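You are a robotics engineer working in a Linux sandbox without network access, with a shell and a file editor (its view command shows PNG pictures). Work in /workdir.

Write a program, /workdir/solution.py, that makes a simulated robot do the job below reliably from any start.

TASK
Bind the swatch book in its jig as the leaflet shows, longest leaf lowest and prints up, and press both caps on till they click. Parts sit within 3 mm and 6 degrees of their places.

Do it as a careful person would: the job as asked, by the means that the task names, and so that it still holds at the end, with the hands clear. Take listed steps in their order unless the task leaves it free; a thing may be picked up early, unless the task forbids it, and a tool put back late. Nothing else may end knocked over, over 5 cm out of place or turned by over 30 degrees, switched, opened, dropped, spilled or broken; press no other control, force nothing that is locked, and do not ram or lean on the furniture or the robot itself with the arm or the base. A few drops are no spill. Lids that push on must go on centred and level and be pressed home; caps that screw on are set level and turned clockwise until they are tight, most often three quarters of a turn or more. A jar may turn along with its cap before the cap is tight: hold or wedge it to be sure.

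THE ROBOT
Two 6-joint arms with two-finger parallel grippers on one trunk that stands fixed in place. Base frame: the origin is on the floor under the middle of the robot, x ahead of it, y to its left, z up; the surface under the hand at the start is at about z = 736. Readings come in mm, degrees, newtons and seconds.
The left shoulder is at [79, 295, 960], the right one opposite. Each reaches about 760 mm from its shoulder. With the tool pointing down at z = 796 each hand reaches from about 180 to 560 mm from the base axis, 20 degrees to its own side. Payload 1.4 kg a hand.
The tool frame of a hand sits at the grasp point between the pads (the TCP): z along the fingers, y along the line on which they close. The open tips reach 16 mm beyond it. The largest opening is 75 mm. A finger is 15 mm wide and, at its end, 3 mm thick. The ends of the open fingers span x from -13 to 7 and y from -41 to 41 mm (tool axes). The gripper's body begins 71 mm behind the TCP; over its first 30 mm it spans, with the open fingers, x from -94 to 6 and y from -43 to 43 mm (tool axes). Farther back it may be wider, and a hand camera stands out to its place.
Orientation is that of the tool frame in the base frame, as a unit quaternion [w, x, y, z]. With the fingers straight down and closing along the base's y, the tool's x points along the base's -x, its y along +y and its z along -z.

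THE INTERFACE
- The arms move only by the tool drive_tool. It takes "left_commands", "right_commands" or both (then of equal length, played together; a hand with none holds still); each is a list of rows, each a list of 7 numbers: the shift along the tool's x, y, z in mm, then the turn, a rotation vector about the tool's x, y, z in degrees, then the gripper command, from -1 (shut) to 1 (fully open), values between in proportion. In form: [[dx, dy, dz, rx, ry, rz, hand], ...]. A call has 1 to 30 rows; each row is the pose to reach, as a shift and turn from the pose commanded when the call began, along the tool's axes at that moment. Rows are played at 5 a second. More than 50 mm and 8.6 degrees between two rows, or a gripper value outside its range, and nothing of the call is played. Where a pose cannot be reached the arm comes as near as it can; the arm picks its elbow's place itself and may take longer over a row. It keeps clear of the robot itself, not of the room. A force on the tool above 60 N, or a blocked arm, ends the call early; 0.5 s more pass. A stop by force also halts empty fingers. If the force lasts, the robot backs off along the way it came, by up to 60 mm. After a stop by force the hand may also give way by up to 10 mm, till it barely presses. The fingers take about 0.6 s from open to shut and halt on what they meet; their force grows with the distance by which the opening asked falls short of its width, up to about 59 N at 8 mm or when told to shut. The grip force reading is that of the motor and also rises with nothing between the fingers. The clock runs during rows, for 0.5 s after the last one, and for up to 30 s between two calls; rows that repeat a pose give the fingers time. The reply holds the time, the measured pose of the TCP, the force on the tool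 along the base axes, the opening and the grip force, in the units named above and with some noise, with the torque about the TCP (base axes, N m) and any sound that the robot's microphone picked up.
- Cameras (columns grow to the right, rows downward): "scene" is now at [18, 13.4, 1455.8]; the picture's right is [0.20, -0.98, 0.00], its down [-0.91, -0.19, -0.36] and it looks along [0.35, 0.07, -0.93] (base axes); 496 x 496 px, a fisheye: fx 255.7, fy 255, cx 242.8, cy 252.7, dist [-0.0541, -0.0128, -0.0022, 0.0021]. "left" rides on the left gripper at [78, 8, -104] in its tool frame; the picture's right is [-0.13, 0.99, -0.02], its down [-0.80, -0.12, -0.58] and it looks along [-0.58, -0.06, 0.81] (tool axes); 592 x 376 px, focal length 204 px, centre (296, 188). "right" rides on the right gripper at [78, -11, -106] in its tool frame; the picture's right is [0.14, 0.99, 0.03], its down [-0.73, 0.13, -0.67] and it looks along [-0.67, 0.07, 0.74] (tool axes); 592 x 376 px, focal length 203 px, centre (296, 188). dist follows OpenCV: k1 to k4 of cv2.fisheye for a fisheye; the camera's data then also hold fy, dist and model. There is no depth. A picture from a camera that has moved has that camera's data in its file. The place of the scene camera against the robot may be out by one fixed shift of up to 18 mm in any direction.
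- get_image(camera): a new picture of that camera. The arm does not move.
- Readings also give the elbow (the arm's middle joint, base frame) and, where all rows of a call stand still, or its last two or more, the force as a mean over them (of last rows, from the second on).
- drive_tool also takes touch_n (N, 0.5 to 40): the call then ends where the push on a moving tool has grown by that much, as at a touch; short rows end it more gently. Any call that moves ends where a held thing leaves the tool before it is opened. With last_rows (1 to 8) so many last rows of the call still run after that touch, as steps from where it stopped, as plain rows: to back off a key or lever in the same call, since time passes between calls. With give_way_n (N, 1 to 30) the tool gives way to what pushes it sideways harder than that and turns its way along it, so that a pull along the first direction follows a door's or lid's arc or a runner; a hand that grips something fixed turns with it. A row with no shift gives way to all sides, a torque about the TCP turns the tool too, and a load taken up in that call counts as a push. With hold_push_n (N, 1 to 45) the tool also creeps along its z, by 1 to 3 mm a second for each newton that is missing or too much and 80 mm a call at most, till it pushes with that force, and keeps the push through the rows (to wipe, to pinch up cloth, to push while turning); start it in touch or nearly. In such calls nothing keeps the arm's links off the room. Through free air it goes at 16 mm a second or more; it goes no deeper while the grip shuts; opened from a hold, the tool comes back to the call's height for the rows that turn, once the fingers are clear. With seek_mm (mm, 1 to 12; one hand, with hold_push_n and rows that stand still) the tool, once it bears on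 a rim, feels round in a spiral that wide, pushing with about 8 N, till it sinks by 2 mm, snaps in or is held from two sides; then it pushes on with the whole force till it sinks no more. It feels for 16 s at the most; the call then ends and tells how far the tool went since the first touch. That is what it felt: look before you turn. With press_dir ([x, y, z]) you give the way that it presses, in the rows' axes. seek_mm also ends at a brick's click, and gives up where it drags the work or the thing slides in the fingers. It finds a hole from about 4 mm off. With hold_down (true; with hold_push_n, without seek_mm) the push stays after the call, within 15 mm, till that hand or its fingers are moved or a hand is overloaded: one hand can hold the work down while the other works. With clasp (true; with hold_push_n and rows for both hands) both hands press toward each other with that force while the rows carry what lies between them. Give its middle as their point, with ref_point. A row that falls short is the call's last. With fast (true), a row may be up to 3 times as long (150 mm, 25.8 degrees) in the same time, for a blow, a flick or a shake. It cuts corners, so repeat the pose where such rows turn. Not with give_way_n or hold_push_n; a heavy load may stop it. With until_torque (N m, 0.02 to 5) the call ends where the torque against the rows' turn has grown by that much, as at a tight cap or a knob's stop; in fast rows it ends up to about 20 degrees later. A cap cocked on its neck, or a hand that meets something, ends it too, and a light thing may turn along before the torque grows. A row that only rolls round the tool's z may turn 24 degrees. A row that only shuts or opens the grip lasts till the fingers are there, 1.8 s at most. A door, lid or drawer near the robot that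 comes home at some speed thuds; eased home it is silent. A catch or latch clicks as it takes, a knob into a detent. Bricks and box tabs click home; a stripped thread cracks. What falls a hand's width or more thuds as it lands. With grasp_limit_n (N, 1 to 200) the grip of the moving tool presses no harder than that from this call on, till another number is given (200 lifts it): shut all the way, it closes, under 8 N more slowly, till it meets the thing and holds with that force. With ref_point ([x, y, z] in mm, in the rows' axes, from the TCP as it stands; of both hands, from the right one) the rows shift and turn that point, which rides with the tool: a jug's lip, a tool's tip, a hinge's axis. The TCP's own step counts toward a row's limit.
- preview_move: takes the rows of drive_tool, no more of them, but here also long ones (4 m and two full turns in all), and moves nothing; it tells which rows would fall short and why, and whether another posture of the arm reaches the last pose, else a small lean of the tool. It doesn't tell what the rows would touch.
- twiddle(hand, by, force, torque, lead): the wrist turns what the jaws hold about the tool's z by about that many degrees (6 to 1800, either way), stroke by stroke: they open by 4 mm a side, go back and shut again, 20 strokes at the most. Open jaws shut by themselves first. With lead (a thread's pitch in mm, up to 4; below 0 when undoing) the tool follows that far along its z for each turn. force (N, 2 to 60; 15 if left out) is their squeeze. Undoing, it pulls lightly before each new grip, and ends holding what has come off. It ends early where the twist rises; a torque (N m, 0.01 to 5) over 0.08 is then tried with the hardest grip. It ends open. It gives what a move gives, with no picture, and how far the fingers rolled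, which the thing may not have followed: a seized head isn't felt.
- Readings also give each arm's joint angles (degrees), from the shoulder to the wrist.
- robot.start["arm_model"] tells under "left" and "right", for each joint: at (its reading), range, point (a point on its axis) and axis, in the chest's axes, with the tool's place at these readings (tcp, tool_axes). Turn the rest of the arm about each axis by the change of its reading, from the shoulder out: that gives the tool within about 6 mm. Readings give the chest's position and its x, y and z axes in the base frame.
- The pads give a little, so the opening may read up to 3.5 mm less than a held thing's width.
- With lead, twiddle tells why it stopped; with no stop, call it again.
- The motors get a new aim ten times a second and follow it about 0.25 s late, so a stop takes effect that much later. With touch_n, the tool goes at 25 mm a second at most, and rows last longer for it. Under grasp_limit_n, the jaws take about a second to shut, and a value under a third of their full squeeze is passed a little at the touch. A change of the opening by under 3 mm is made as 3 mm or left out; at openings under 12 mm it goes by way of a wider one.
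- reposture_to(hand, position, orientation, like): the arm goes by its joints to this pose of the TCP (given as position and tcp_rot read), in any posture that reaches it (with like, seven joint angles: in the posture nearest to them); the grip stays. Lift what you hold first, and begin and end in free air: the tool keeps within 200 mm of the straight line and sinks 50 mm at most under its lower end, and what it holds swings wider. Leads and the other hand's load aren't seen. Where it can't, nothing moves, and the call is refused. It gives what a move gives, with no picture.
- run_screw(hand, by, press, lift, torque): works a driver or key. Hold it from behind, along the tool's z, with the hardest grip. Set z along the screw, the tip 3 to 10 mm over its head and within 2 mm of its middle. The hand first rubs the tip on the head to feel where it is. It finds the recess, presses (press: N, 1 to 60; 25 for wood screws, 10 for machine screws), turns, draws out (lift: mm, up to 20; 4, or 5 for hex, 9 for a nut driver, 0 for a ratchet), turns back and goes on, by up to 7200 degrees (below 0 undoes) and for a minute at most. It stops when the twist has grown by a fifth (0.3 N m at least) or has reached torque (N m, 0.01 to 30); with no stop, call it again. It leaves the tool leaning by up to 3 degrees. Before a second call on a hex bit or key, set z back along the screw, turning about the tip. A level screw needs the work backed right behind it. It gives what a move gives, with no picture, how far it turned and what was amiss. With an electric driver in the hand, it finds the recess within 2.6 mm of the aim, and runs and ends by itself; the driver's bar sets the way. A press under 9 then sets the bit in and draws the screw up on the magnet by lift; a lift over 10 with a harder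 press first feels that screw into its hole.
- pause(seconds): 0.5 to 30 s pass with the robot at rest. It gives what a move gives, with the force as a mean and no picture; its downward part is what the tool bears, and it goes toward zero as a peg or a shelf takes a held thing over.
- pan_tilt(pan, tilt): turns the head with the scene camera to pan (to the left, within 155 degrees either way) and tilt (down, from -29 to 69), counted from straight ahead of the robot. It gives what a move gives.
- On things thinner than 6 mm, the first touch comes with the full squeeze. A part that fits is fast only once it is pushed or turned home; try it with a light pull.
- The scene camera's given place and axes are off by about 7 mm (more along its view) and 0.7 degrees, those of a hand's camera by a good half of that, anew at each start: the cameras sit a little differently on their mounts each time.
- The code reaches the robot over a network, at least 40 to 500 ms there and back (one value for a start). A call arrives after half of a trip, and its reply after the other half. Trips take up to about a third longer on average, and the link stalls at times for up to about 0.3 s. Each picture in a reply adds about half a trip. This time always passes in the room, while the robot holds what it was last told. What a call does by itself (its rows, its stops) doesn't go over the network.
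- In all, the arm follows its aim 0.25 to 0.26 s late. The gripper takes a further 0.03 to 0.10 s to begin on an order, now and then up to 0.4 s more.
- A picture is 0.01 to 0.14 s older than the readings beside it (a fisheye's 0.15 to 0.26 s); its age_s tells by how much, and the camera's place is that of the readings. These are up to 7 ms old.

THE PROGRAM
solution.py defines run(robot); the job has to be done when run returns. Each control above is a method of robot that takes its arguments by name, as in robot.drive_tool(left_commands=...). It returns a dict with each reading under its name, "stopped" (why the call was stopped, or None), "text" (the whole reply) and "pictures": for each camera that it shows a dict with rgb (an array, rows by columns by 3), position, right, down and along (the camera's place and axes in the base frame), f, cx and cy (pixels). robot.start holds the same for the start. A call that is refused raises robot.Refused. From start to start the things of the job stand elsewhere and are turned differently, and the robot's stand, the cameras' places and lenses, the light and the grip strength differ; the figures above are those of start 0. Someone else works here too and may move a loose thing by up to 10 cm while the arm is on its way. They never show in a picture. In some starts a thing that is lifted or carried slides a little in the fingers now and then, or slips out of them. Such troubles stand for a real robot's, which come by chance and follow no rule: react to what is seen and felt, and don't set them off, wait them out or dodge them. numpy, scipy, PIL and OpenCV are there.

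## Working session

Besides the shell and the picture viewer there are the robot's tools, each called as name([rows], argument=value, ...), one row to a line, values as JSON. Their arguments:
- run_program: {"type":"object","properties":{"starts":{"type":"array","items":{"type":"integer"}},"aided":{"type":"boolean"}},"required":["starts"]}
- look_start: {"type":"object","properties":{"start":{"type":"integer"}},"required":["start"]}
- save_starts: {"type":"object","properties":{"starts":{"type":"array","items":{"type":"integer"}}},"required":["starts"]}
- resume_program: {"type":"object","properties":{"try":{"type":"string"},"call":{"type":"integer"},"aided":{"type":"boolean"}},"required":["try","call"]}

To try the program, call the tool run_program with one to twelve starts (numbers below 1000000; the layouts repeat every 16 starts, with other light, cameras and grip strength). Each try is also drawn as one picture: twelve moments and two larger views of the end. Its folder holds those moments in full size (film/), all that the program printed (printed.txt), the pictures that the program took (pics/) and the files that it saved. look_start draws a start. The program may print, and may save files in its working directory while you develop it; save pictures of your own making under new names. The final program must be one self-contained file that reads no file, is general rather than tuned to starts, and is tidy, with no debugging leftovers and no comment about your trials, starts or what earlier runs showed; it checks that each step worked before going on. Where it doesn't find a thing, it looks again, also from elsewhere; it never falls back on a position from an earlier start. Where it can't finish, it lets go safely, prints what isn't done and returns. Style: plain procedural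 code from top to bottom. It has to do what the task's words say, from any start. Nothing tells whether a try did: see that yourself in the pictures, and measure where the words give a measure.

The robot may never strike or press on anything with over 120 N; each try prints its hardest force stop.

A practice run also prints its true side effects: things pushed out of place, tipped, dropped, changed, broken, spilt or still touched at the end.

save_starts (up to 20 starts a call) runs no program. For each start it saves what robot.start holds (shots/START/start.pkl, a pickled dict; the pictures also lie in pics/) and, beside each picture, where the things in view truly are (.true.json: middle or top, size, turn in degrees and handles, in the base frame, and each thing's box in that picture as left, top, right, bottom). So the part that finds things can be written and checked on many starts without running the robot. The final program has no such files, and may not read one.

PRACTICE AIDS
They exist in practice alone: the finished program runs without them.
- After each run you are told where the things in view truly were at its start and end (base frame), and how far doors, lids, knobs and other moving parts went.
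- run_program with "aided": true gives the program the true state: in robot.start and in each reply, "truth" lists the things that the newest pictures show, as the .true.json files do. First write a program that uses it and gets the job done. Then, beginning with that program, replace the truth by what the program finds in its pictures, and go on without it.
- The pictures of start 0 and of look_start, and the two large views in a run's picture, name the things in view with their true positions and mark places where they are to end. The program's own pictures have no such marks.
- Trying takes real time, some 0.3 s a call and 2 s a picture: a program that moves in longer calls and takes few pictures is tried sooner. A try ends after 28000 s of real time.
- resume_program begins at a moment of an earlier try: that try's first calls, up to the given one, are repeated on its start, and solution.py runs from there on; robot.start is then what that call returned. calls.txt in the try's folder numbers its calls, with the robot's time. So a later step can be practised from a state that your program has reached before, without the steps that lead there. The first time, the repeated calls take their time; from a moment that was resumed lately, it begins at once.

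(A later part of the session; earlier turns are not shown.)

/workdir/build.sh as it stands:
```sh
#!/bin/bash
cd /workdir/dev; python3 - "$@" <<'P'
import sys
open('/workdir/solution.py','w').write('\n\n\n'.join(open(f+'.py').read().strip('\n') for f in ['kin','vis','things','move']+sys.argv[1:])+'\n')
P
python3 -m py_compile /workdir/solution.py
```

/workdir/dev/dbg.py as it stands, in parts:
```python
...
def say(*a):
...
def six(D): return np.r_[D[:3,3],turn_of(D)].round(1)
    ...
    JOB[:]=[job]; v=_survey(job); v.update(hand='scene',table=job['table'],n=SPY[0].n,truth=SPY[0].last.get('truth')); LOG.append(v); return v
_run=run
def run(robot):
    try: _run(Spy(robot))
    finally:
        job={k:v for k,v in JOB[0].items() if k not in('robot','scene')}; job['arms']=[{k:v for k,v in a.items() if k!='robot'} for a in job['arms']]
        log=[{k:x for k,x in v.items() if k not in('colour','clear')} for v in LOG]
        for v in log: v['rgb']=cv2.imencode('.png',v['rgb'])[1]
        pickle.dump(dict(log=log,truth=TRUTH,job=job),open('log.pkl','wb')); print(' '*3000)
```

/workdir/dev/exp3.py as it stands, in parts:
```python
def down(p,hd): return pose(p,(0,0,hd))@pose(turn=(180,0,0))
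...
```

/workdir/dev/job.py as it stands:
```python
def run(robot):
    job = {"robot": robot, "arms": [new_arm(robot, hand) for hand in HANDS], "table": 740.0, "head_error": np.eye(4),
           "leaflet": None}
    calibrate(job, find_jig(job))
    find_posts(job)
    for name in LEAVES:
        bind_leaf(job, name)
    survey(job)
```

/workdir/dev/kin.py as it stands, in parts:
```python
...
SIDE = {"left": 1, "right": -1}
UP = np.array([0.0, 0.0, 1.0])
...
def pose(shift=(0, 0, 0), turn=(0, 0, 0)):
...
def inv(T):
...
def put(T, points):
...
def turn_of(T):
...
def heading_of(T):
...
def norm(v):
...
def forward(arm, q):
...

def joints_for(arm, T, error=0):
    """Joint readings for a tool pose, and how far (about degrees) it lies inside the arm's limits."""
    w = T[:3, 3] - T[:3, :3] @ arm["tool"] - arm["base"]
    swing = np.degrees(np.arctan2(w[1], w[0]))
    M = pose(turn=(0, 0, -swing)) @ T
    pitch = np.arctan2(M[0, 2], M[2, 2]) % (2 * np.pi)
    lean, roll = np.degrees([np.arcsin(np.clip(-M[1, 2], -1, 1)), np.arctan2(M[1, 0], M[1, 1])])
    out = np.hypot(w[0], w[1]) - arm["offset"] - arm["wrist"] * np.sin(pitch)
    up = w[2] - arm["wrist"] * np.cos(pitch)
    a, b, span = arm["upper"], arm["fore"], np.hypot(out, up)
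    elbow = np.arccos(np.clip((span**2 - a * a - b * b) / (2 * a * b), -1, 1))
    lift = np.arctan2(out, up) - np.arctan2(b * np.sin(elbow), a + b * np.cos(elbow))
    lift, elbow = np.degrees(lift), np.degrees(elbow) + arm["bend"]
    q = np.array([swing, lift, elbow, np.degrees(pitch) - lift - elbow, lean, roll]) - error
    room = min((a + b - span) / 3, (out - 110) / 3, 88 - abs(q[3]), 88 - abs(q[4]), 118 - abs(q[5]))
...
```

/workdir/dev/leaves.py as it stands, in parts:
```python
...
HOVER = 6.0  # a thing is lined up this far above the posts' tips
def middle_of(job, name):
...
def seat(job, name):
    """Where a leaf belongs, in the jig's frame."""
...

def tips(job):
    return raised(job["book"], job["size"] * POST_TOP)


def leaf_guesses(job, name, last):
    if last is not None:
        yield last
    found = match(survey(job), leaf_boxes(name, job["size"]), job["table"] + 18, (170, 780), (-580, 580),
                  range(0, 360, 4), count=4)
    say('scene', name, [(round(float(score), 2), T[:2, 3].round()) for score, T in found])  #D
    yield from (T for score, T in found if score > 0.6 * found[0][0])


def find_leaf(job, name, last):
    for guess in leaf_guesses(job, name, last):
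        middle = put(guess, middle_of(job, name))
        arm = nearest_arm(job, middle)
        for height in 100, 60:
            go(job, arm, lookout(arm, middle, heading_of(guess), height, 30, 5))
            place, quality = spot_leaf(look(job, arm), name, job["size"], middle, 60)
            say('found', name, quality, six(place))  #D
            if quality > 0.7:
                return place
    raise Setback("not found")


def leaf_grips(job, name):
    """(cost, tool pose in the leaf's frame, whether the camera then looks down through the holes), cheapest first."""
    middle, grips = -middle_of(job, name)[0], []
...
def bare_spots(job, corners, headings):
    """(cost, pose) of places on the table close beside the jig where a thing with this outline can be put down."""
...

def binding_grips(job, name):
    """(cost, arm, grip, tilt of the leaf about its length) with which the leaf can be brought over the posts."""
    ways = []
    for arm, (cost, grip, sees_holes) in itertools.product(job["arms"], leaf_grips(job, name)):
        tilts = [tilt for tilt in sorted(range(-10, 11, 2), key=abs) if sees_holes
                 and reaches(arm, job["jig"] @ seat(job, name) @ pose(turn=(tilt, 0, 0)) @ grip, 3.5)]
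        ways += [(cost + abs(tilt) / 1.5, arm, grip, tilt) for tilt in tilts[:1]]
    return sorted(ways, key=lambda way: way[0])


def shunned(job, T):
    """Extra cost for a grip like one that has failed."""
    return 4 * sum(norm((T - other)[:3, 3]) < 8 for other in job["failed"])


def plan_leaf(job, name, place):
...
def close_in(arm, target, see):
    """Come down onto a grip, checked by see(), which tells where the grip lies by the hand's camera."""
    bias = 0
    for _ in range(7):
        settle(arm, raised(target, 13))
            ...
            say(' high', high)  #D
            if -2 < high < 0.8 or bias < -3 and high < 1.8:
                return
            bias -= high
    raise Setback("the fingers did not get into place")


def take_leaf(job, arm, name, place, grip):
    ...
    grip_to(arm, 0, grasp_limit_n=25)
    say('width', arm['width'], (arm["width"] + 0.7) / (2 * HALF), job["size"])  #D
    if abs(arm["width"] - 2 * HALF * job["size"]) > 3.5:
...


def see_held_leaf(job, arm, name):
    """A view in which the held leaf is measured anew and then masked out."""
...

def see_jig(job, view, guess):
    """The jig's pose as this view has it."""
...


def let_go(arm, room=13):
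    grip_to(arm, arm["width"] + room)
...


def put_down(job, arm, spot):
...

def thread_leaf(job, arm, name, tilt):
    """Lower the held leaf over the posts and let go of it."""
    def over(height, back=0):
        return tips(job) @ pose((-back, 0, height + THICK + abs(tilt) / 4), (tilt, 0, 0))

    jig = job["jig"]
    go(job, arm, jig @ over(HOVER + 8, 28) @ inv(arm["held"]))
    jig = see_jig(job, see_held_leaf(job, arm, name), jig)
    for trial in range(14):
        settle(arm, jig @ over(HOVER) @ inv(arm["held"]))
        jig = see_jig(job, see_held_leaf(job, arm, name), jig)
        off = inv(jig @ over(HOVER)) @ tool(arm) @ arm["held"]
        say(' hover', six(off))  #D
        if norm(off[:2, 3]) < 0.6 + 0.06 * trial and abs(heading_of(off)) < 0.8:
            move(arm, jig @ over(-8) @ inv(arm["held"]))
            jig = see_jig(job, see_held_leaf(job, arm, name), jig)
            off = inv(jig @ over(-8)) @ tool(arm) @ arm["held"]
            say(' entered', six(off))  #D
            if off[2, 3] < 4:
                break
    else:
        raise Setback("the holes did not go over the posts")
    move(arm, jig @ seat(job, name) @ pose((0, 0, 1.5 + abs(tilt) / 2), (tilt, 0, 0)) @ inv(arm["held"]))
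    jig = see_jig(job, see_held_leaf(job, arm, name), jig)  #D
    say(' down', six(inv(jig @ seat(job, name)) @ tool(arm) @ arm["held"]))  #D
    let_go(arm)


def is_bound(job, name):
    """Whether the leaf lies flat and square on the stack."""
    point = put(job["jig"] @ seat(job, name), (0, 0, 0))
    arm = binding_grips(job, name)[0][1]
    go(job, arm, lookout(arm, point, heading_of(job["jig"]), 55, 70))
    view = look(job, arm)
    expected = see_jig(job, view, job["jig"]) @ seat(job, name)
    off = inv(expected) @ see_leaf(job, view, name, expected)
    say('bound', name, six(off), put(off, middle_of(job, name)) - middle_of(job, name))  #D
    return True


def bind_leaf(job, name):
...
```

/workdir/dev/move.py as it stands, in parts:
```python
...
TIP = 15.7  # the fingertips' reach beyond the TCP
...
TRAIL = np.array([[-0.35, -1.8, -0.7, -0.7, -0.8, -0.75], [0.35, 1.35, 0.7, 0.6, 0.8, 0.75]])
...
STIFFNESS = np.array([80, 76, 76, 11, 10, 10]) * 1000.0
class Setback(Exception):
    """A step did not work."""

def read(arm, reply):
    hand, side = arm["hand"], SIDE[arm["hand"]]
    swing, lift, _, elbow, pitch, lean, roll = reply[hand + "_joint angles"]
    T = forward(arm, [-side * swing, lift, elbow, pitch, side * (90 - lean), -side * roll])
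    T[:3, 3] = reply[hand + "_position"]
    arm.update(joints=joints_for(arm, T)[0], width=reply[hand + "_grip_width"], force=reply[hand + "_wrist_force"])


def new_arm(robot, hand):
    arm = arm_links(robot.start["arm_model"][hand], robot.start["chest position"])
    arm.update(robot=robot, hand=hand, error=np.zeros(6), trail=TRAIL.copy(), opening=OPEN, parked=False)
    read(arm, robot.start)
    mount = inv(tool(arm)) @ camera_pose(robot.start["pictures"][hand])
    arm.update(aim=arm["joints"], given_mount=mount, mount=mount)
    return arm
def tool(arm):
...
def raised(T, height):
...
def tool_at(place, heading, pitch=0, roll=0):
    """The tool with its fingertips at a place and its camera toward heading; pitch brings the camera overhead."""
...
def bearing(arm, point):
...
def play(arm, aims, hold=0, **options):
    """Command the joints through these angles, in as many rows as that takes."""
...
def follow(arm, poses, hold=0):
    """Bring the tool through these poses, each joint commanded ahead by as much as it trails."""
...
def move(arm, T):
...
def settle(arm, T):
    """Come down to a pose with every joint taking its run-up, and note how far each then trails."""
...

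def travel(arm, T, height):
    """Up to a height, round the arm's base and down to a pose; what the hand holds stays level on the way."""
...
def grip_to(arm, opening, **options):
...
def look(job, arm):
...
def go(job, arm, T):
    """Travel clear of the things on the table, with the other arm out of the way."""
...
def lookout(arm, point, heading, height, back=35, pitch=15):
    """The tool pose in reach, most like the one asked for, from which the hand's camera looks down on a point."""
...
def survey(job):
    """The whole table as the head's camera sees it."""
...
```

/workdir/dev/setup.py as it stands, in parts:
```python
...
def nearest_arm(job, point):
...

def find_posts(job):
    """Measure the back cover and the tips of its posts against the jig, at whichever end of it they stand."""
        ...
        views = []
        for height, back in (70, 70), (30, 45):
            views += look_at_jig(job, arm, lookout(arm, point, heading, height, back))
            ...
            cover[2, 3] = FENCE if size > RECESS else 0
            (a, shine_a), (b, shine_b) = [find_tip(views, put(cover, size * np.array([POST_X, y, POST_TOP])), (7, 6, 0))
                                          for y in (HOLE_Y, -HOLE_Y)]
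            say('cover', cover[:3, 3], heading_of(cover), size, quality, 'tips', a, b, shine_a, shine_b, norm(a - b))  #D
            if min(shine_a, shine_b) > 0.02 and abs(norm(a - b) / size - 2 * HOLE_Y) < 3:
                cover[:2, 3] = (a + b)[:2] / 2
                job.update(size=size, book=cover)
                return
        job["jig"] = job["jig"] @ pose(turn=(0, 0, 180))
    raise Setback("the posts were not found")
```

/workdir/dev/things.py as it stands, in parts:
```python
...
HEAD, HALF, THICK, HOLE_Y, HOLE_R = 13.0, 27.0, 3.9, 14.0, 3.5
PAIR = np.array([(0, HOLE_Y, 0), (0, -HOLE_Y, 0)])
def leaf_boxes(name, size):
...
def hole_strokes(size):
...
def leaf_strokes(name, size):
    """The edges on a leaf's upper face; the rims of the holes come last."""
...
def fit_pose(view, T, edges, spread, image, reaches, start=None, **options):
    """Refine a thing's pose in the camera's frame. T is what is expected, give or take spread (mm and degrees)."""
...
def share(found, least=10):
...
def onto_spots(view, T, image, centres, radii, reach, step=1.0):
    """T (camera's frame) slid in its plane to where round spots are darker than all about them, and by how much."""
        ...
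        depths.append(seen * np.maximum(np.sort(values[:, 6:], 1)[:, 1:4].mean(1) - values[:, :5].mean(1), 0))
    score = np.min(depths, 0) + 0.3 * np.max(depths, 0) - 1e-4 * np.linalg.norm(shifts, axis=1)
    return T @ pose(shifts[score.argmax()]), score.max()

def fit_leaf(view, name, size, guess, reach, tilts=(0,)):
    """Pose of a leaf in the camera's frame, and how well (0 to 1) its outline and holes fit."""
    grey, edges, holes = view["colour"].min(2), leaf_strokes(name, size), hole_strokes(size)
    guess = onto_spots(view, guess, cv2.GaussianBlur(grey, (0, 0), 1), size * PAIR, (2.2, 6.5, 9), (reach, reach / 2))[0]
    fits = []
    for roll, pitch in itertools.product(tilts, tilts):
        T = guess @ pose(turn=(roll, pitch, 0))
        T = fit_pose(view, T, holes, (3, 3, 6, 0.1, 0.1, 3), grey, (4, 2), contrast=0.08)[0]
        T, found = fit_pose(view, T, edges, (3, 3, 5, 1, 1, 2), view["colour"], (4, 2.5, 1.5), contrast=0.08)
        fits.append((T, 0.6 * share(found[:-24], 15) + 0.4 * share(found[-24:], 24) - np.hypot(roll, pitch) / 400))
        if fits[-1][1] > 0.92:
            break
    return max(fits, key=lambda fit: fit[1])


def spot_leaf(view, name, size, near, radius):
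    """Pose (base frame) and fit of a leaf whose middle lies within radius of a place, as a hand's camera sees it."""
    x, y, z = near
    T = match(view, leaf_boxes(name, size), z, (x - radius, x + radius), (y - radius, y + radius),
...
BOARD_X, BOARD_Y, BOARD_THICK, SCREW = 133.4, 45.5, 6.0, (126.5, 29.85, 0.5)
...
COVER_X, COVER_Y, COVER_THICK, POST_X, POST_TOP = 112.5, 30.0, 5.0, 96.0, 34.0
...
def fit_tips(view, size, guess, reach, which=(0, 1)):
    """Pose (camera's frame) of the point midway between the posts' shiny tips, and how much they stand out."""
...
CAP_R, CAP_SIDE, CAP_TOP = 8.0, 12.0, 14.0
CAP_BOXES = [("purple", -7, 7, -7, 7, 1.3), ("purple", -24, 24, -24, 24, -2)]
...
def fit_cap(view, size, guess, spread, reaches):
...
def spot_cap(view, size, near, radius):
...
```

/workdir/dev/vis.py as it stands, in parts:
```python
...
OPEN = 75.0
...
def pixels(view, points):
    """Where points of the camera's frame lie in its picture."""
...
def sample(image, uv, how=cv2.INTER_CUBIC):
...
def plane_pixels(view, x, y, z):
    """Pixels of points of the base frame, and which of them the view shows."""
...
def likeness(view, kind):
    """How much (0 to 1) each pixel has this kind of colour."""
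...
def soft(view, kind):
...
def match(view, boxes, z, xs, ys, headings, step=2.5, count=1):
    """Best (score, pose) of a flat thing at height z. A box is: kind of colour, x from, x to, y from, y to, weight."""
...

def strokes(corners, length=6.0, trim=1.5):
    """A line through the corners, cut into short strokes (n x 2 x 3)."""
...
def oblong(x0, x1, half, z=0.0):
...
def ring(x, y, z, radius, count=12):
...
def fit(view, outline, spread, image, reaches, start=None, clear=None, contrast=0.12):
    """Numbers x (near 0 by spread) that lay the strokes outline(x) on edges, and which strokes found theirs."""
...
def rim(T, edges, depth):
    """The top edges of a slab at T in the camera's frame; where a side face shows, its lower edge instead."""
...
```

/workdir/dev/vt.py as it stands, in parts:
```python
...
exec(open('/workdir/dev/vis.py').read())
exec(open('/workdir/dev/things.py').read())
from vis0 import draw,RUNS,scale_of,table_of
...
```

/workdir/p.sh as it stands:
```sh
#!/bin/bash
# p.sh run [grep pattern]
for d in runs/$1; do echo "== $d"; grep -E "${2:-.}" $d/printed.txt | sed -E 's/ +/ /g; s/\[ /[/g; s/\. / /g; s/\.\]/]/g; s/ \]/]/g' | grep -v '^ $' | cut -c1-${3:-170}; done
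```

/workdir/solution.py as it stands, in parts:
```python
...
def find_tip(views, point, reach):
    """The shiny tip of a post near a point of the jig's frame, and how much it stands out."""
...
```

View /workdir/pics/a.png

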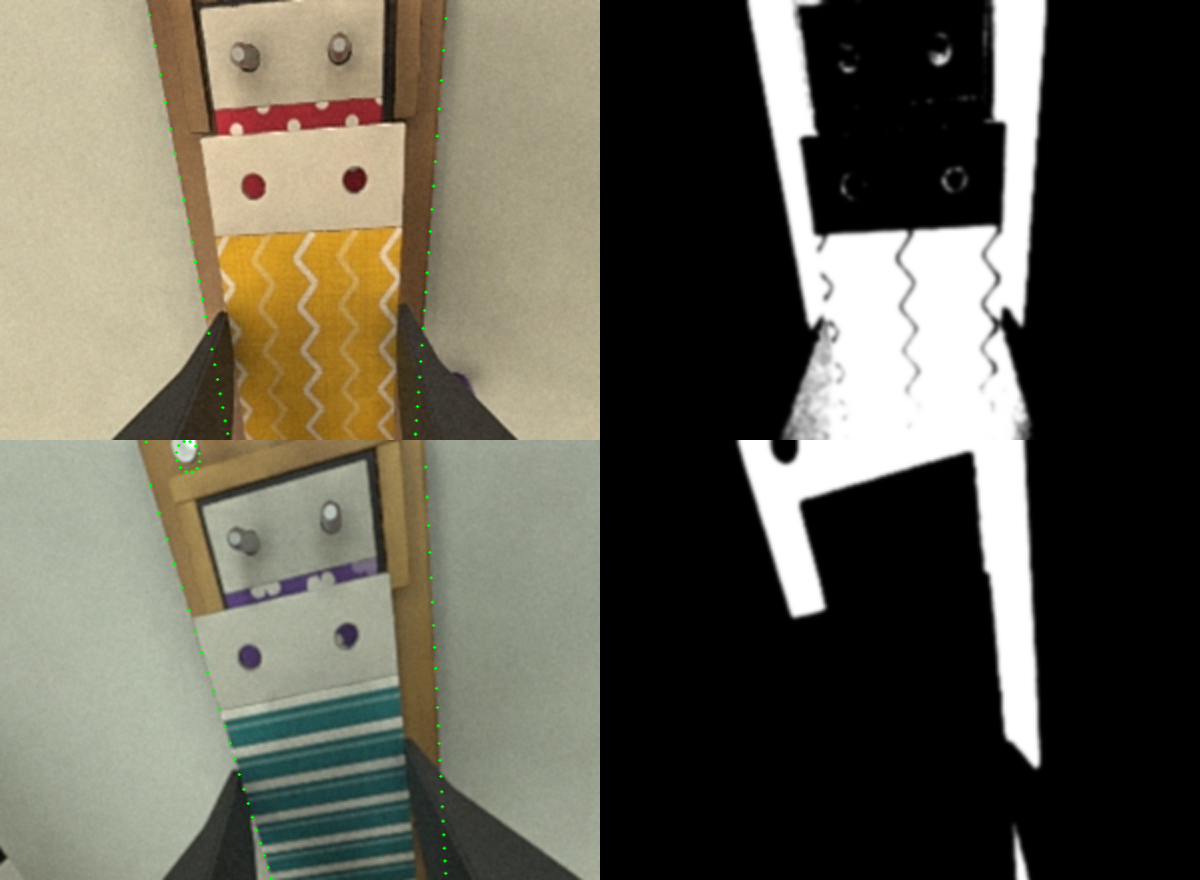

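```bash
cd /workdir/dev && python3 - <<'E'
def sub(f,a,b,new):
    s=open(f).read(); i=s.index(a); k=s.index(b,i+1) if b else len(s); open(f,'w').write(s[:i]+new+s[k:])
def rep(f,a,b):
    s=open(f).read(); assert a in s,a; open(f,'w').write(s.replace(a,b))
open('ed.py','w').write('''def sub(f,a,b,new):
    s=open(f).read(); i=s.index(a); k=s.index(b,i+1) if b else len(s); open(f,'w').write(s[:i]+new+s[k:])
def rep(f,a,b):
    s=open(f).read(); assert a in s,a; open(f,'w').write(s.replace(a,b))
def fun(f,new):
    "replace the function of the same name"
    import re
    s=open(f).read(); new=new.strip('\\n'); i=s.index(new[:new.index('(')+1]); m=re.search(r'\\n\\n\\n(?=\\S)',s[i:]); open(f,'w').write(s[:i]+new+(s[i+m.start():] if m else '\\n'))
''')
from ed import *
fun('move.py','''
def read(arm, reply):
    hand, side = arm["hand"], SIDE[arm["hand"]]
    swing, lift, _, elbow, pitch, lean, roll = reply[hand + "_joint angles"]
    q = np.array([-side * swing, lift, elbow, pitch, side * (90 - lean), -side * roll])
    q += np.linalg.pinv(slopes(arm, q)[:3]) @ (reply[hand + "_position"] - forward(arm, q)[:3, 3])
    arm.update(joints=q, width=reply[hand + "_grip_width"], force=reply[hand + "_wrist_force"])
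''')
rep('move.py','''trail=TRAIL.copy(), opening=OPEN, parked=False)''','''trail=TRAIL.copy(), kick=1.6 * TRAIL, opening=OPEN,
               held=None, parked=False)''')
rep('kin.py','def joints_for','''def slopes(arm, q, carried=np.eye(4)):
    """How a pose that the tool carries shifts and turns (rows) for a degree of each joint (columns)."""
    T, *moved = (forward(arm, q + step) @ carried for step in [0, *np.eye(6) / 100])
    return 100 * np.column_stack([np.r_[(M - T)[:3, 3], turn_of(M @ inv(T))] for M in moved])


def joints_for''')
rep('move.py','def travel(','''def swung(arm, T, height):
    """The tool pose T raised by a turn of the shoulder alone."""
    q = joints_for(arm, T)[0]
    q[1] += height / slopes(arm, q)[2, 1]
    return forward(arm, q)


def take_aim(arm, goal):
    """Tap the wrist joints, which stick when moved slowly, till the shoulder alone will bring the held thing to goal.

    Returns the number of taps."""
    for taps in range(12):
        q, T = arm["joints"], tool(arm) @ arm["held"]
        J = slopes(arm, q + arm["error"], arm["held"])[[0, 1, 2, 5]]
        need = np.linalg.solve(J[:, [1, 3, 4, 5]], np.r_[(goal - T)[:3, 3], turn_of(goal @ inv(T))[2]])
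        need = np.r_[0, 0, 0, need[1:]]
        if norm(J @ need) < 0.4 + 0.02 * taps:
            break
        need = np.clip(need, -0.7, 0.7) * (abs(need) * np.linalg.norm(J, axis=0) > 0.2)
        rest, side = q + arm["trail"].mean(0), ((need > 0).astype(int), range(6))
        play(arm, [rest, rest + (need != 0) * (arm["kick"][side] + 2 * need), rest], 1)
        arm["kick"][side] += (need != 0) * np.clip(need + q - arm["joints"], -0.3, 0.3)
        arm["kick"] = TRAIL * np.clip(arm["kick"] / TRAIL, 0.7, 4)
    return taps


def dip(arm, goal, depth):
    """Lower the held thing by the shoulder to the height of goal, and from there straight down."""
    drop = (goal - tool(arm) @ arm["held"])[2, 3]
    way = [swung(arm, tool(arm), drop * part) for part in (0.05, 0.1, 0.4, 0.7, 1)]
    follow(arm, way + [raised(way[-1], -z) for z in np.linspace(0, depth, int(depth / 2.5) + 2)[1:]], 3)


def travel(''')
fun('things.py','''
def fit_jig(view, guess, spread, reaches):
    """Pose of the jig in the camera's frame, from its board's outline and screws, and how well it fits."""
    edges, wood = rim(guess, strokes(oblong(-BOARD_X, BOARD_X, BOARD_Y), 8, 3), BOARD_THICK), soft(view, "wood")
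    T = fit_pose(view, guess, edges, spread, wood, reaches)[0]
    screws = [screw for screw in oblong(-SCREW[0], *SCREW)[:4] if put(T, screw)[2] < 260]
    if screws:
        T = onto_spots(view, T, wood, screws, (2, 5.6), (reaches[0], 1))[0]
    edges = np.concatenate([edges] + [strokes(ring(*screw, 4), trim=0) for screw in screws])
    T, found = fit_pose(view, guess, edges, spread, view["colour"], (3, 2, 1.5), T)
    return T, share(found, 20)
''')
rep('things.py','''    score = np.min(depths, 0) + 0.3 * np.max(depths, 0) - 1e-4 * np.linalg.norm(shifts, axis=1)''','''    score = np.min(depths, 0) + 0.3 * np.max(depths, 0) - 0.002 * np.linalg.norm(shifts, axis=1)''')
fun('things.py','''
def fit_leaf(view, name, size, guess, reach, tilts=(0,)):
    """Pose of a leaf in the camera's frame, and how well (0 to 1) its outline, holes and print fit."""
    grey, edges, holes = view["colour"].min(2), leaf_strokes(name, size), hole_strokes(size)
    guess = onto_spots(view, guess, cv2.GaussianBlur(grey, (0, 0), 1), size * PAIR, (2.2, 6.5, 9), (reach, reach / 2))[0]
    fits = []
    for roll, pitch in itertools.product(tilts, tilts):
        T = guess @ pose(turn=(roll, pitch, 0))
        if reach:
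            T = fit_pose(view, T, holes, (3, 3, 6, 0.1, 0.1, 3), grey, (4, 2), contrast=0.08)[0]
        T, found = fit_pose(view, T, edges, (3, 3, 5, 1, 1, 2), view["colour"], (4, 2.5, 1.5), contrast=0.08)
        fits.append((T, 0.6 * share(found[:-24], 15) + 0.4 * share(found[-24:], 24) - np.hypot(roll, pitch) / 400))
        if fits[-1][1] > 0.92:
            break
    T, quality = max(fits, key=lambda fit: fit[1])
    view["print"] = box_score(view, leaf_boxes(name, size), T)  #D
    return T, min(quality, 0.3 + box_score(view, leaf_boxes(name, size), T))
''')
rep('vis.py','def strokes(','''def box_score(view, boxes, T):
    """The score of match for one pose in the camera's frame."""
    maps, score = {kind: likeness(view, kind) for kind in {box[0] for box in boxes}}, 0
    for kind, x0, x1, y0, y1, weight in boxes:
        x, y = np.meshgrid(np.arange(x0 + 0.5, x1, 1.5), np.arange(y0 + 0.5, y1, 1.5))
        uv = pixels(view, put(T, np.dstack([x, y, 0 * x])))
        seen = sample(view["clear"], uv, cv2.INTER_NEAREST)
        score += weight * (sample(maps[kind], uv, cv2.INTER_LINEAR) * seen).sum() / (seen.sum() + 1)
    return score


def strokes(''')
rep('setup.py','''            (a, shine_a), (b, shine_b) = [find_tip(views, put(cover, size * np.array([POST_X, y, POST_TOP])), (7, 6, 0))
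                                          for y in (HOLE_Y, -HOLE_Y)]
            say('cover', cover[:3, 3], heading_of(cover), size, quality, 'tips', a, b, shine_a, shine_b, norm(a - b))  #D
            if min(shine_a, shine_b) > 0.02 and abs(norm(a - b) / size - 2 * HOLE_Y) < 3:
                cover[:2, 3] = (a + b)[:2] / 2
                job.update(size=size, book=cover)
                return
''','''            job.update(size=size, book=cover @ pose((size * POST_X, 0, 0)))
            say('cover', six(job["book"]), size, quality)  #D
            if see_tips(job, views[1], 7):
                job["home"] = job["book"][:2, 3].copy()
                return
''')
rep('setup.py','(70, 70), (30, 45):','(70, 45), (30, 30):')
rep('setup.py','def find_posts','''def tips(job):
    """The point midway between the posts' tips, in the jig's frame."""
    return raised(job["book"], job["size"] * POST_TOP)


def see_tips(job, view, reach=5):
    """Note where the posts now stand, since the back cover can shift in the jig."""
    seen, shine = fit_tips(view, job["size"], view["jig"] @ tips(job), reach)
    view["tips"] = seen, job["size"]  #D
    say(' tips', (inv(view["jig"]) @ seen)[:2, 3], shine)  #D
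    if shine > 0.08:
        job["book"][:2, 3] = (inv(view["jig"]) @ seen)[:2, 3]
    return shine > 0.08


def see_jig(job, view, guess):
    """The jig's pose as this view has it."""
    for spread, reaches in ((3, 3, 3, 0.5, 0.5, 0.7), (8, 4)), ((8, 8, 8, 1, 1, 2), (16, 10, 6, 3)):
        view["jig"], quality = fit_jig(view, inv(view["pose"]) @ guess, spread, reaches)
        view["book"] = job["book"].copy(), job["size"]  #D
        if quality > 0.7:
            break
    if quality < 0.5:
        raise Setback("the jig is not where it was expected")
    return view["pose"] @ view["jig"]


def find_posts''')
sub('leaves.py','def tips','def leaf_guesses','')
sub('leaves.py','def see_jig','def let_go','')
rep('leaves.py','''range(0, 360, 4), count=4)''','''range(0, 360, 4), count=5)''')
rep('leaves.py','''lookout(arm, middle, heading_of(guess), height, 30, 5))''','''lookout(arm, middle, heading_of(guess), height, 30 + middle_of(job, name)[0]))''')
fun('leaves.py','''
def binding_grips(job, name):
    """(cost, arm, grip, tilt of the leaf about its length) with which the leaf can be brought over the posts."""
    ways = []
    for arm, (cost, grip, sees_holes) in itertools.product(job["arms"], leaf_grips(job, name)):
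        tilts = [tilt for tilt in sorted(range(-10, 11, 2), key=abs) if sees_holes
                 and reaches(arm, job["jig"] @ seat(job, name) @ pose(turn=(tilt, 0, 0)) @ grip, 3.5)]
        for tilt in tilts[:1]:
            camera = tips(job) @ pose((0, 0, HOVER + THICK), (tilt, 0, 0)) @ grip @ arm["mount"]
            jig_end = pixels(arm["lens"], put(inv(camera), [(BOARD_X, SCREW[1], 0), (BOARD_X, -SCREW[1], 0)]))
            ways.append((cost + abs(tilt) / 1.5 + 1.5 * sum(jig_end[:, 1] < 8) ** 2, arm, grip, tilt))
    return sorted(ways, key=lambda way: way[0])
''')
rep('move.py','''arm.update(aim=arm["joints"], given_mount=mount, mount=mount)''','''arm.update(aim=arm["joints"], given_mount=mount, mount=mount, lens=robot.start["pictures"][hand])''')
fun('leaves.py','''
def see_leaf(job, view, name, guess):
    fits = []
    for reach, tilts in (0, (0,)), (10, (0,)), (16, (0, 7, -7, 15, -15)):
        fits.append(fit_leaf(view, name, job["size"], inv(view["pose"]) @ guess, reach, tilts))
        seen, quality = max(fits, key=lambda fit: fit[1])
        if quality > 0.85:
            break
    view["leaf"] = name, seen, job["size"]  #D
    view["q"] = quality  #D
    if quality < 0.6:
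        say('leaf quality', quality)  #D
        raise Setback("not where it was expected")
    return view["pose"] @ seen
''')
rep('leaves.py','if -2 < high < 0.8 or bias < -3 and high < 1.8:','if -1.5 < high < 1.3 or bias < -2 and high < 2.3:')
rep('leaves.py','bias -= high','bias += 0.3 - high')
rep('leaves.py','    bias = 0\n','    bias = 0.3\n')
fun('leaves.py','''
def thread_leaf(job, arm, name, tilt):
    """Lower the held leaf over the posts and let go of it."""
    def entry():
        return jig @ tips(job) @ pose((0, 0, THICK + abs(tilt) / 8 - 0.5), (tilt, 0, 0))

    jig = job["jig"]
    go(job, arm, raised(entry(), HOVER + 10) @ inv(arm["held"]))
    jig = see_jig(job, see_held_leaf(job, arm, name), jig)
    for _ in range(6):
        settle(arm, swung(arm, entry() @ inv(arm["held"]), HOVER))
        for _ in range(4):
            jig = see_jig(job, see_held_leaf(job, arm, name), jig)
            off = six(inv(entry()) @ tool(arm) @ arm["held"])  #D
            taps = take_aim(arm, entry())
            say(' hover', off, 'taps', taps)  #D
            if taps <= 1:
                break
        dip(arm, entry(), 6)
        jig = see_jig(job, see_held_leaf(job, arm, name), jig)
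        say(' entered', six(inv(entry()) @ tool(arm) @ arm["held"]))  #D
        if (tool(arm) @ arm["held"] - entry())[2, 3] < -3:
            break
        settle(arm, entry() @ pose((-20, 0, HOVER + 4)) @ inv(arm["held"]))
        view = see_held_leaf(job, arm, name)
        jig = see_jig(job, view, jig)
        see_tips(job, view)
    else:
        raise Setback("the holes did not go over the posts")
    move(arm, jig @ seat(job, name) @ pose((0, 0, 1.5 + abs(tilt) / 2), (tilt, 0, 0)) @ inv(arm["held"]))
    let_go(arm)
''')
fun('leaves.py','''
def is_bound(job, name):
    """Whether the leaf lies flat and square on the stack."""
    arm = binding_grips(job, name)[0][1]
    go(job, arm, lookout(arm, (job["jig"] @ tips(job))[:3, 3], heading_of(job["jig"]), 35, 30))
    view = look(job, arm)
    jig = see_jig(job, view, job["jig"])
    see_tips(job, view)
    off = inv(jig @ seat(job, name)) @ see_leaf(job, view, name, jig @ seat(job, name))
    say('bound', name, view['q'], view['print'], six(off), put(off, middle_of(job, name)) - middle_of(job, name))  #D
    return True
''')
E
cat > caps.py <<'E'
# ---------------------------------------------------------------- the caps

CAP_GRIP = 4.5  # the fingertips' height above a cap's mouth


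def post(job, which):
    """A post's tip, in the jig's frame."""
    return tips(job) @ pose(job["size"] * PAIR[which])


def cap_guesses(job, last):
    if last is not None:
        yield last
    found = match(survey(job), CAP_BOXES, job["table"] + 8, (170, 820), (-580, 580), [0], 2, 5)
    say('scene caps', [(round(float(score), 2), T[:2, 3].round()) for score, T in found])  #D
    yield from (T for score, T in found if score > 0.25)


def find_cap(job, last):
    """Pose of a loose cap, and the view that shows it."""
    for guess in cap_guesses(job, last):
        arm = nearest_arm(job, guess[:3, 3])
        if norm((guess - job["jig"] @ tips(job))[:2, 3]) > 40:
            go(job, arm, lookout(arm, guess[:3, 3], 180 + bearing(arm, guess[:3, 3]), 70, 10, 5))
            view = look(job, arm)
            place, quality = spot_cap(view, job["size"], (*guess[:2, 3], job["table"]), 40)
            view["cap"] = inv(view["pose"]) @ place, job["size"]  #D
            say('found cap', quality, six(place))  #D
            if quality > 0.5:
                return pose(place[:3, 3]), view
    raise Setback("not found")


def cap_holds(arm, point, pitch):
    """The tool poses in reach that hold a cap standing at a point."""
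    poses = [tool_at(point + CAP_GRIP * UP, heading, pitch) for heading in range(0, 360, 10)]
    return [T for T in poses if reaches(arm, T, 4) and reaches(arm, raised(T, 25))]


def crowding(view, T):
    """The share of the ground under the open fingers that is not bare table."""
    x, y = np.meshgrid(np.arange(-16, 10.0), np.r_[-22:-10, 11:23])
    points = put(pose(put(T, (0, 0, TIP)), (0, 0, heading_of(T))), np.dstack([x, y, 0 * x]))
    return sample(view["wood"], plane_pixels(view, *points.transpose(2, 0, 1))[0]).mean()


def plan_cap(job, which, place, view):
    """(arm, tool pose at the cap, tool pose where it is taken, whether that is the post or a spot for a new grip)."""
    view["wood"] = likeness(view, "wood")
    tip, picks, binding = (job["jig"] @ post(job, which))[:3, 3], [], []
    for arm, pitch in itertools.product(job["arms"], range(-45, 21, 5)):
        holds = [(60 * crowding(view, T) + abs(joints_for(arm, T)[0][5]) / 100 + shunned(job, T), arm, pitch, T)
                 for T in cap_holds(arm, place[:3, 3], pitch)]
        picks += sorted(holds, key=lambda way: way[0])[:1]
        holds = [(abs(pitch - 15) / 2.5 + abs(heading_of(inv(job["jig"]) @ T) - 60) / 60, arm, pitch, T)
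                 for T in cap_holds(arm, tip, pitch) if pitch >= 0]
        binding += sorted(holds, key=lambda way: way[0])[:1]
    ways = [(cost + more, arm, T, goal, True) for cost, arm, pitch, T in picks for more, other, same, goal in binding
            if other is arm and same == pitch]
    best, binder, binding_pitch, _ = min(binding, key=lambda way: way[0])
    if min([way[0] for way in ways], default=99) > best + 4:
        for extra, spot in bare_spots(job, oblong(-2 * CAP_R, 2 * CAP_R, 2 * CAP_R), [0])[:20]:
            if len(cap_holds(binder, spot[:3, 3], binding_pitch)) > 3:
                ways += [(best + 3 + cost + extra + abs(pitch - 5) / 5 + norm(turn_of(inv(T) @ goal)) / 90, arm, T, goal, False)
                         for cost, arm, pitch, T in picks for goal in cap_holds(arm, spot[:3, 3], pitch)]
    if not ways:
        raise Setback("out of reach")
    return min(ways, key=lambda way: way[0])[1:]


def see_cap(job, view, guess, spread):
    seen, quality = fit_cap(view, job["size"], inv(view["pose"]) @ guess, spread, (9, 5, 3))
    view["cap"] = seen, job["size"]  #D
    view["q"] = quality  #D
    if quality < 0.4:
        say('cap quality', quality)  #D
        raise Setback("not where it was expected")
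    return view["pose"] @ seen


def see_held_cap(job, arm):
    view = look(job, arm)
    arm["held"] = inv(tool(arm)) @ see_cap(job, view, tool(arm) @ arm["held"], (3, 1, 1, 0.5, 2, 0.01))
    return view


def take_cap(job, arm, place, T):
    grip = inv(place) @ T

    def see(target):
        cap = see_cap(job, look(job, arm), target @ inv(grip), (6, 6, 3, 0.01, 0.01, 0.01))
        return pose(cap[:3, 3]) @ grip

    grip_to(arm, 2 * CAP_R * job["size"] + 16)
    go(job, arm, raised(T, 35))
    job["failed"].append(T)
    close_in(arm, see(T), see)
    cap = see(T) @ inv(grip)
    grip_to(arm, 0, grasp_limit_n=40)
    say('cap width', arm['width'], arm['width'] / job['size'])  #D
    if abs(arm["width"] + 1 - 2 * CAP_R * job["size"]) > 3:
        raise Setback("the grip missed")
    arm["held"] = inv(tool(arm)) @ pose(cap[:3, 3], (0, 0, heading_of(T)))
    say('held cap', six(arm['held']))  #D
    move(arm, raised(tool(arm), 30))
    see_held_cap(job, arm)
    say('held cap', six(arm['held']))  #D


def push(arm, start, force, point):
    """Bear straight down on a point of the tool: each joint is commanded as far off as its torque takes."""
    J = slopes(arm, arm["joints"] + arm["error"], pose(point))
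    offset = np.degrees(np.degrees(-J[2]) * force / STIFFNESS)
    aim = start + offset + np.clip(3 * offset, *arm["trail"]) * 0
    return play(arm, np.linspace(arm["aim"], aim, 4)[1:], 2)


def set_cap(job, arm, which, goal):
    def entry():
        return pose((jig @ post(job, which))[:3, 3] - 0.5 * UP, (0, 0, heading_of(goal)))

    jig = job["jig"]
    go(job, arm, raised(entry(), HOVER + 14) @ inv(arm["held"]))
    jig = see_jig(job, see_held_cap(job, arm), jig)
    for _ in range(4):
        settle(arm, swung(arm, entry() @ inv(arm["held"]), HOVER))
        for _ in range(4):
            jig = see_jig(job, see_held_cap(job, arm), jig)
            off = six(inv(entry()) @ tool(arm) @ arm["held"])  #D
            taps = take_aim(arm, entry())
            say(' hover', off, 'taps', taps, six(arm['held']))  #D
            if taps <= 1:
                break
        dip(arm, entry(), 6)
        jig = see_jig(job, see_held_cap(job, arm), jig)
        say(' entered', six(inv(entry()) @ tool(arm) @ arm["held"]), arm['aim'] - arm['joints'])  #D
        if (tool(arm) @ arm["held"] - entry())[2, 3] < -1.5:
            break
    start = arm["joints"]
    for force in 6, 10, 15, 20, 26, 32, 38, 45:
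        reply = push(arm, start, force, arm["held"][:3, 3])
        jig = see_jig(job, see_held_cap(job, arm), jig)
        say(' press', force, arm['force'], six(inv(entry()) @ tool(arm) @ arm["held"]), arm['joints'] - start, six(arm['held']))  #D
        if "click" in reply["text"]:
            break
    push(arm, arm["joints"], 0, arm["held"][:3, 3])
    let_go(arm, 7)


def cap_post(job, which):
    place = None
    job["failed"] = []
    for _ in range(4):
        try:
            place, view = find_cap(job, place)
            arm, T, goal, binds = plan_cap(job, which, place, view)
            say('plan', arm['hand'], six(T), six(goal), binds)  #D
            take_cap(job, arm, place, T)
            if not binds:
                place = pose(put(goal, (0, 0, TIP)) - CAP_GRIP * UP, (0, 0, heading_of(goal)))
                put_down(job, arm, place)
                continue
            set_cap(job, arm, which, goal)
            look(job, arm)
            return
        except Setback as setback:
            say('SETBACK', setback)  #D
            for arm in job["arms"]:
                if not arm["parked"]:
                    let_go(arm)
    raise Setback("gave up")
E
python3 - <<'E'
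from ed import *
rep('job.py','    survey(job)','    for which in 0, 1:\n        cap_post(job, which)\n    survey(job)')
fun('leaves.py','''
def shunned(job, T):
    """Extra cost for a grip like one that has failed."""
    return 4 * sum(norm((T - other)[:3, 3]) < 8 and norm(turn_of(inv(T) @ other)) < 25 for other in job["failed"])
''')
# checkpoints so that resume_program can go on from the end of a step
rep('dbg.py','_run=run\n','''CKPT={}
def checkpoint(job,key):
    j={k:v for k,v in job.items() if k!='robot'}; j['arms']=[{k:({x:y for x,y in v.items() if x!='rgb'} if k=='lens' else v) for k,v in a.items() if k!='robot'} for a in job['arms']]
    CKPT[key]=pickle.dumps(j); say('CHECKPOINT',key)
_run=run
''')
rep('dbg.py',"truth=TRUTH,job=job)","truth=TRUTH,job=job,ckpt=CKPT)")
rep('dbg.py',"    finally:\n","    except Exception:\n        import traceback; print(traceback.format_exc()[-900:])\n    finally:\n")
rep('job.py','        cap_post(','        checkpoint(job, which)  #D\n        cap_post(')
rep('job.py','        bind_leaf(','        checkpoint(job, name)  #D\n        bind_leaf(')
E
cd .. && ./build.sh setup leaves caps job dbg
```

```text
(no output)
```

run_program(starts=[1,10], aided=true)

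```text
start 1: the program ran to its end; ended at 115 s after 44 calls; force stops 0; side effects: book floral is still touched; picture: runs/018_start1/film.png
truly, at the start (base frame, mm): floral swatch leaf middle [445.0, 367.0, 772.0], turned -82.0 degrees; striped swatch leaf middle [531.0, -214.0, 771.0], turned 94.0 degrees; spotted swatch leaf middle [536.0, 379.0, 772.0], turned -82.0 degrees; zigzag swatch leaf middle [354.0, 354.0, 772.0], turned -82.0 degrees; title cover middle [616.0, -205.0, 771.0], turned 96.0 degrees; post cap middle [529.0, 51.0, 755.0], turned 79.0 degrees; post cap middle [348.0, -33.0, 755.0], turned -95.0 degrees; long leaf rest middle [445.0, 367.0, 759.0], turned -82.0 degrees; short leaf rest middle [574.0, -211.0, 759.0], turned -86.0 degrees
truly, at the end (base frame, mm): floral swatch leaf middle [442.0, 366.0, 798.0], turned -82.0 degrees; striped swatch leaf middle [531.0, -214.0, 771.0], turned 94.0 degrees; spotted swatch leaf middle [536.0, 379.0, 772.0], turned -82.0 degrees; zigzag swatch leaf middle [354.0, 354.0, 772.0], turned -82.0 degrees; title cover middle [616.0, -205.0, 771.0], turned 96.0 degrees; long leaf rest middle [445.0, 367.0, 759.0], turned -82.0 degrees; back cover middle [465.0, 84.0, 770.0], turned -85.0 degrees

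start 10: the program ran to its end; ended at 135 s after 48 calls; force stops 0; side effects: book floral is still touched; picture: runs/018_start10/film.png
truly, at the start (base frame, mm): floral swatch leaf middle [404.0, 260.0, 763.0], turned -105.0 degrees; striped swatch leaf middle [267.0, -261.0, 760.0], turned 75.0 degrees; spotted swatch leaf middle [489.0, 237.0, 763.0], turned -105.0 degrees; zigzag swatch leaf middle [315.0, 298.0, 763.0], turned -115.0 degrees; title cover middle [357.0, -260.0, 760.0], turned 86.0 degrees; post cap middle [446.0, -360.0, 747.0], turned -155.0 degrees; post cap middle [528.0, -385.0, 747.0], turned 172.0 degrees; back cover middle [386.0, -25.0, 763.0], turned -96.0 degrees; long leaf rest middle [404.0, 260.0, 750.0], turned -105.0 degrees; short leaf rest middle [312.0, -248.0, 749.0], turned -106.0 degrees; leaflet middle [683.0, 14.0, 878.0], turned -104.0 degrees
truly, at the end (base frame, mm): floral swatch leaf middle [400.0, 261.0, 791.0], turned -105.0 degrees; striped swatch leaf middle [267.0, -261.0, 760.0], turned 75.0 degrees; spotted swatch leaf middle [489.0, 237.0, 763.0], turned -105.0 degrees; zigzag swatch leaf middle [315.0, 298.0, 763.0], turned -115.0 degrees; title cover middle [357.0, -260.0, 760.0], turned 86.0 degrees; post cap middle [446.0, -360.0, 747.0], turned -155.0 degrees; post cap middle [528.0, -385.0, 747.0], turned 172.0 degrees; long leaf rest middle [404.0, 260.0, 750.0], turned -105.0 degrees; back cover middle [386.0, -25.0, 763.0], turned -96.0 degrees; short leaf rest middle [312.0, -248.0, 749.0], turned -106.0 degrees; leaflet middle [683.0, 14.0, 878.0], turned -104.0 degrees
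```

```bash
cd /workdir && ./p.sh '018_start10' | grep -v -E 'jig view| over |scene|take ' 
```

```text
== runs/018_start10
#15 mount 1 [4.42 2.62 -9.34]
#24 mount 1 [-2.17 1.05 3.06]
#24 calib [-0.56 0.14 -0.26 -1.12 0.15 1.32 0.16 0.13 -0.12 0.52 2.13 -1.16 -1.24 -8.51 -9.27 0.03] 0.6
#28 cover [95 -0.1 0 0 0 -0] 0.977 1
#28 tips [95.65 -0.82] 0.336
#28 CHECKPOINT floral leaf
#33 found floral leaf 0.731 [431.9 347.1 764.7 -1 1.8 74.6]
#45 high -0.405
#46 width 53 0.994 0.977
Traceback (most recent call last):
 File "solution.py", line 1285, in run
 try: _run(Spy(robot))
 ~~~~^^^^^^^^^^^^
 File "solution.py", line 1249, in run
 bind_leaf(job, name)
 ~~~~~~~~~^^^^^^^^^^^
 File "solution.py", line 1053, in bind_leaf
 take_leaf(job, arm, name, place, grip)
 ~~~~~~~~~^^^^^^^^^^^^^^^^^^^^^^^^^^^^^
 File "solution.py", line 976, in take_leaf
 see_held_leaf(job, arm, name)
 ~~~~~~~~~~~~~^^^^^^^^^^^^^^^^
 File "solution.py", line 983, in see_held_leaf
 place = see_leaf(job, view, name, tool(arm) @ arm["held"], 10, (0, 7, -7, 15, -15))
TypeError: see_leaf() takes 4 positional arguments but 6 were given
```

```bash
cd /workdir/dev && sed -i 's/tool(arm) @ arm\["held"\], 10, (0, 7, -7, 15, -15))/tool(arm) @ arm["held"])/; s/(arm\["width"\] + 0.7)/(arm["width"] + 0.85)/' leaves.py && cd .. && ./build.sh setup leaves caps job dbg; python3 -m pyflakes solution.py 2>&1 | head; wc -l dev/{kin,vis,things,move,setup,leaves,caps}.py
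```

```text
python3.13: No module named pyflakes
   89 dev/kin.py
  218 dev/vis.py
  179 dev/things.py
  213 dev/move.py
  107 dev/setup.py
  250 dev/leaves.py
  171 dev/caps.py
 1227 total
```

run_program(starts=[1,10], aided=true)

```text
start 1: the program ran to its end; ended at 414 s after 205 calls; force stops 0; side effects: none; picture: runs/019_start1/film.png
truly, at the start (base frame, mm): floral swatch leaf middle [445.0, 367.0, 772.0], turned -82.0 degrees; striped swatch leaf middle [531.0, -214.0, 771.0], turned 94.0 degrees; spotted swatch leaf middle [536.0, 379.0, 772.0], turned -82.0 degrees; zigzag swatch leaf middle [354.0, 354.0, 772.0], turned -82.0 degrees; title cover middle [616.0, -205.0, 771.0], turned 96.0 degrees; post cap middle [529.0, 51.0, 755.0], turned 79.0 degrees; post cap middle [348.0, -33.0, 755.0], turned -95.0 degrees; long leaf rest middle [445.0, 367.0, 759.0], turned -82.0 degrees; short leaf rest middle [574.0, -211.0, 759.0], turned -86.0 degrees
truly, at the end (base frame, mm): floral swatch leaf middle [465.0, 86.0, 761.0], turned -85.0 degrees; striped swatch leaf middle [336.0, 97.0, 750.0], turned -70.0 degrees; title cover middle [616.0, -205.0, 771.0], turned 96.0 degrees; post cap middle [529.0, 51.0, 755.0], turned 79.0 degrees; back cover middle [465.0, 84.0, 770.0], turned -85.0 degrees; short leaf rest middle [574.0, -211.0, 759.0], turned -86.0 degrees; leaflet middle [778.0, 40.0, 876.0], turned -82.0 degrees

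start 10: the program ran to its end; ended at 1044 s after 530 calls; force stops 0; side effects: none; picture: runs/019_start10/film.png
truly, at the start (base frame, mm): floral swatch leaf middle [404.0, 260.0, 763.0], turned -105.0 degrees; striped swatch leaf middle [267.0, -261.0, 760.0], turned 75.0 degrees; spotted swatch leaf middle [489.0, 237.0, 763.0], turned -105.0 degrees; zigzag swatch leaf middle [315.0, 298.0, 763.0], turned -115.0 degrees; title cover middle [357.0, -260.0, 760.0], turned 86.0 degrees; post cap middle [446.0, -360.0, 747.0], turned -155.0 degrees; post cap middle [528.0, -385.0, 747.0], turned 172.0 degrees; back cover middle [386.0, -25.0, 763.0], turned -96.0 degrees; long leaf rest middle [404.0, 260.0, 750.0], turned -105.0 degrees; short leaf rest middle [312.0, -248.0, 749.0], turned -106.0 degrees; leaflet middle [683.0, 14.0, 878.0], turned -104.0 degrees
truly, at the end (base frame, mm): floral swatch leaf middle [385.0, -22.0, 753.0], turned -97.0 degrees; striped swatch leaf middle [391.0, -6.0, 757.0], turned -94.0 degrees; spotted swatch leaf middle [392.0, 12.0, 761.0], turned -94.0 degrees; zigzag swatch leaf middle [393.0, 29.0, 765.0], turned -96.0 degrees; title cover middle [394.0, 47.0, 769.0], turned -96.0 degrees; short leaf rest middle [312.0, -248.0, 749.0], turned -106.0 degrees; long leaf rest middle [405.0, 260.0, 750.0], turned -105.0 degrees
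```

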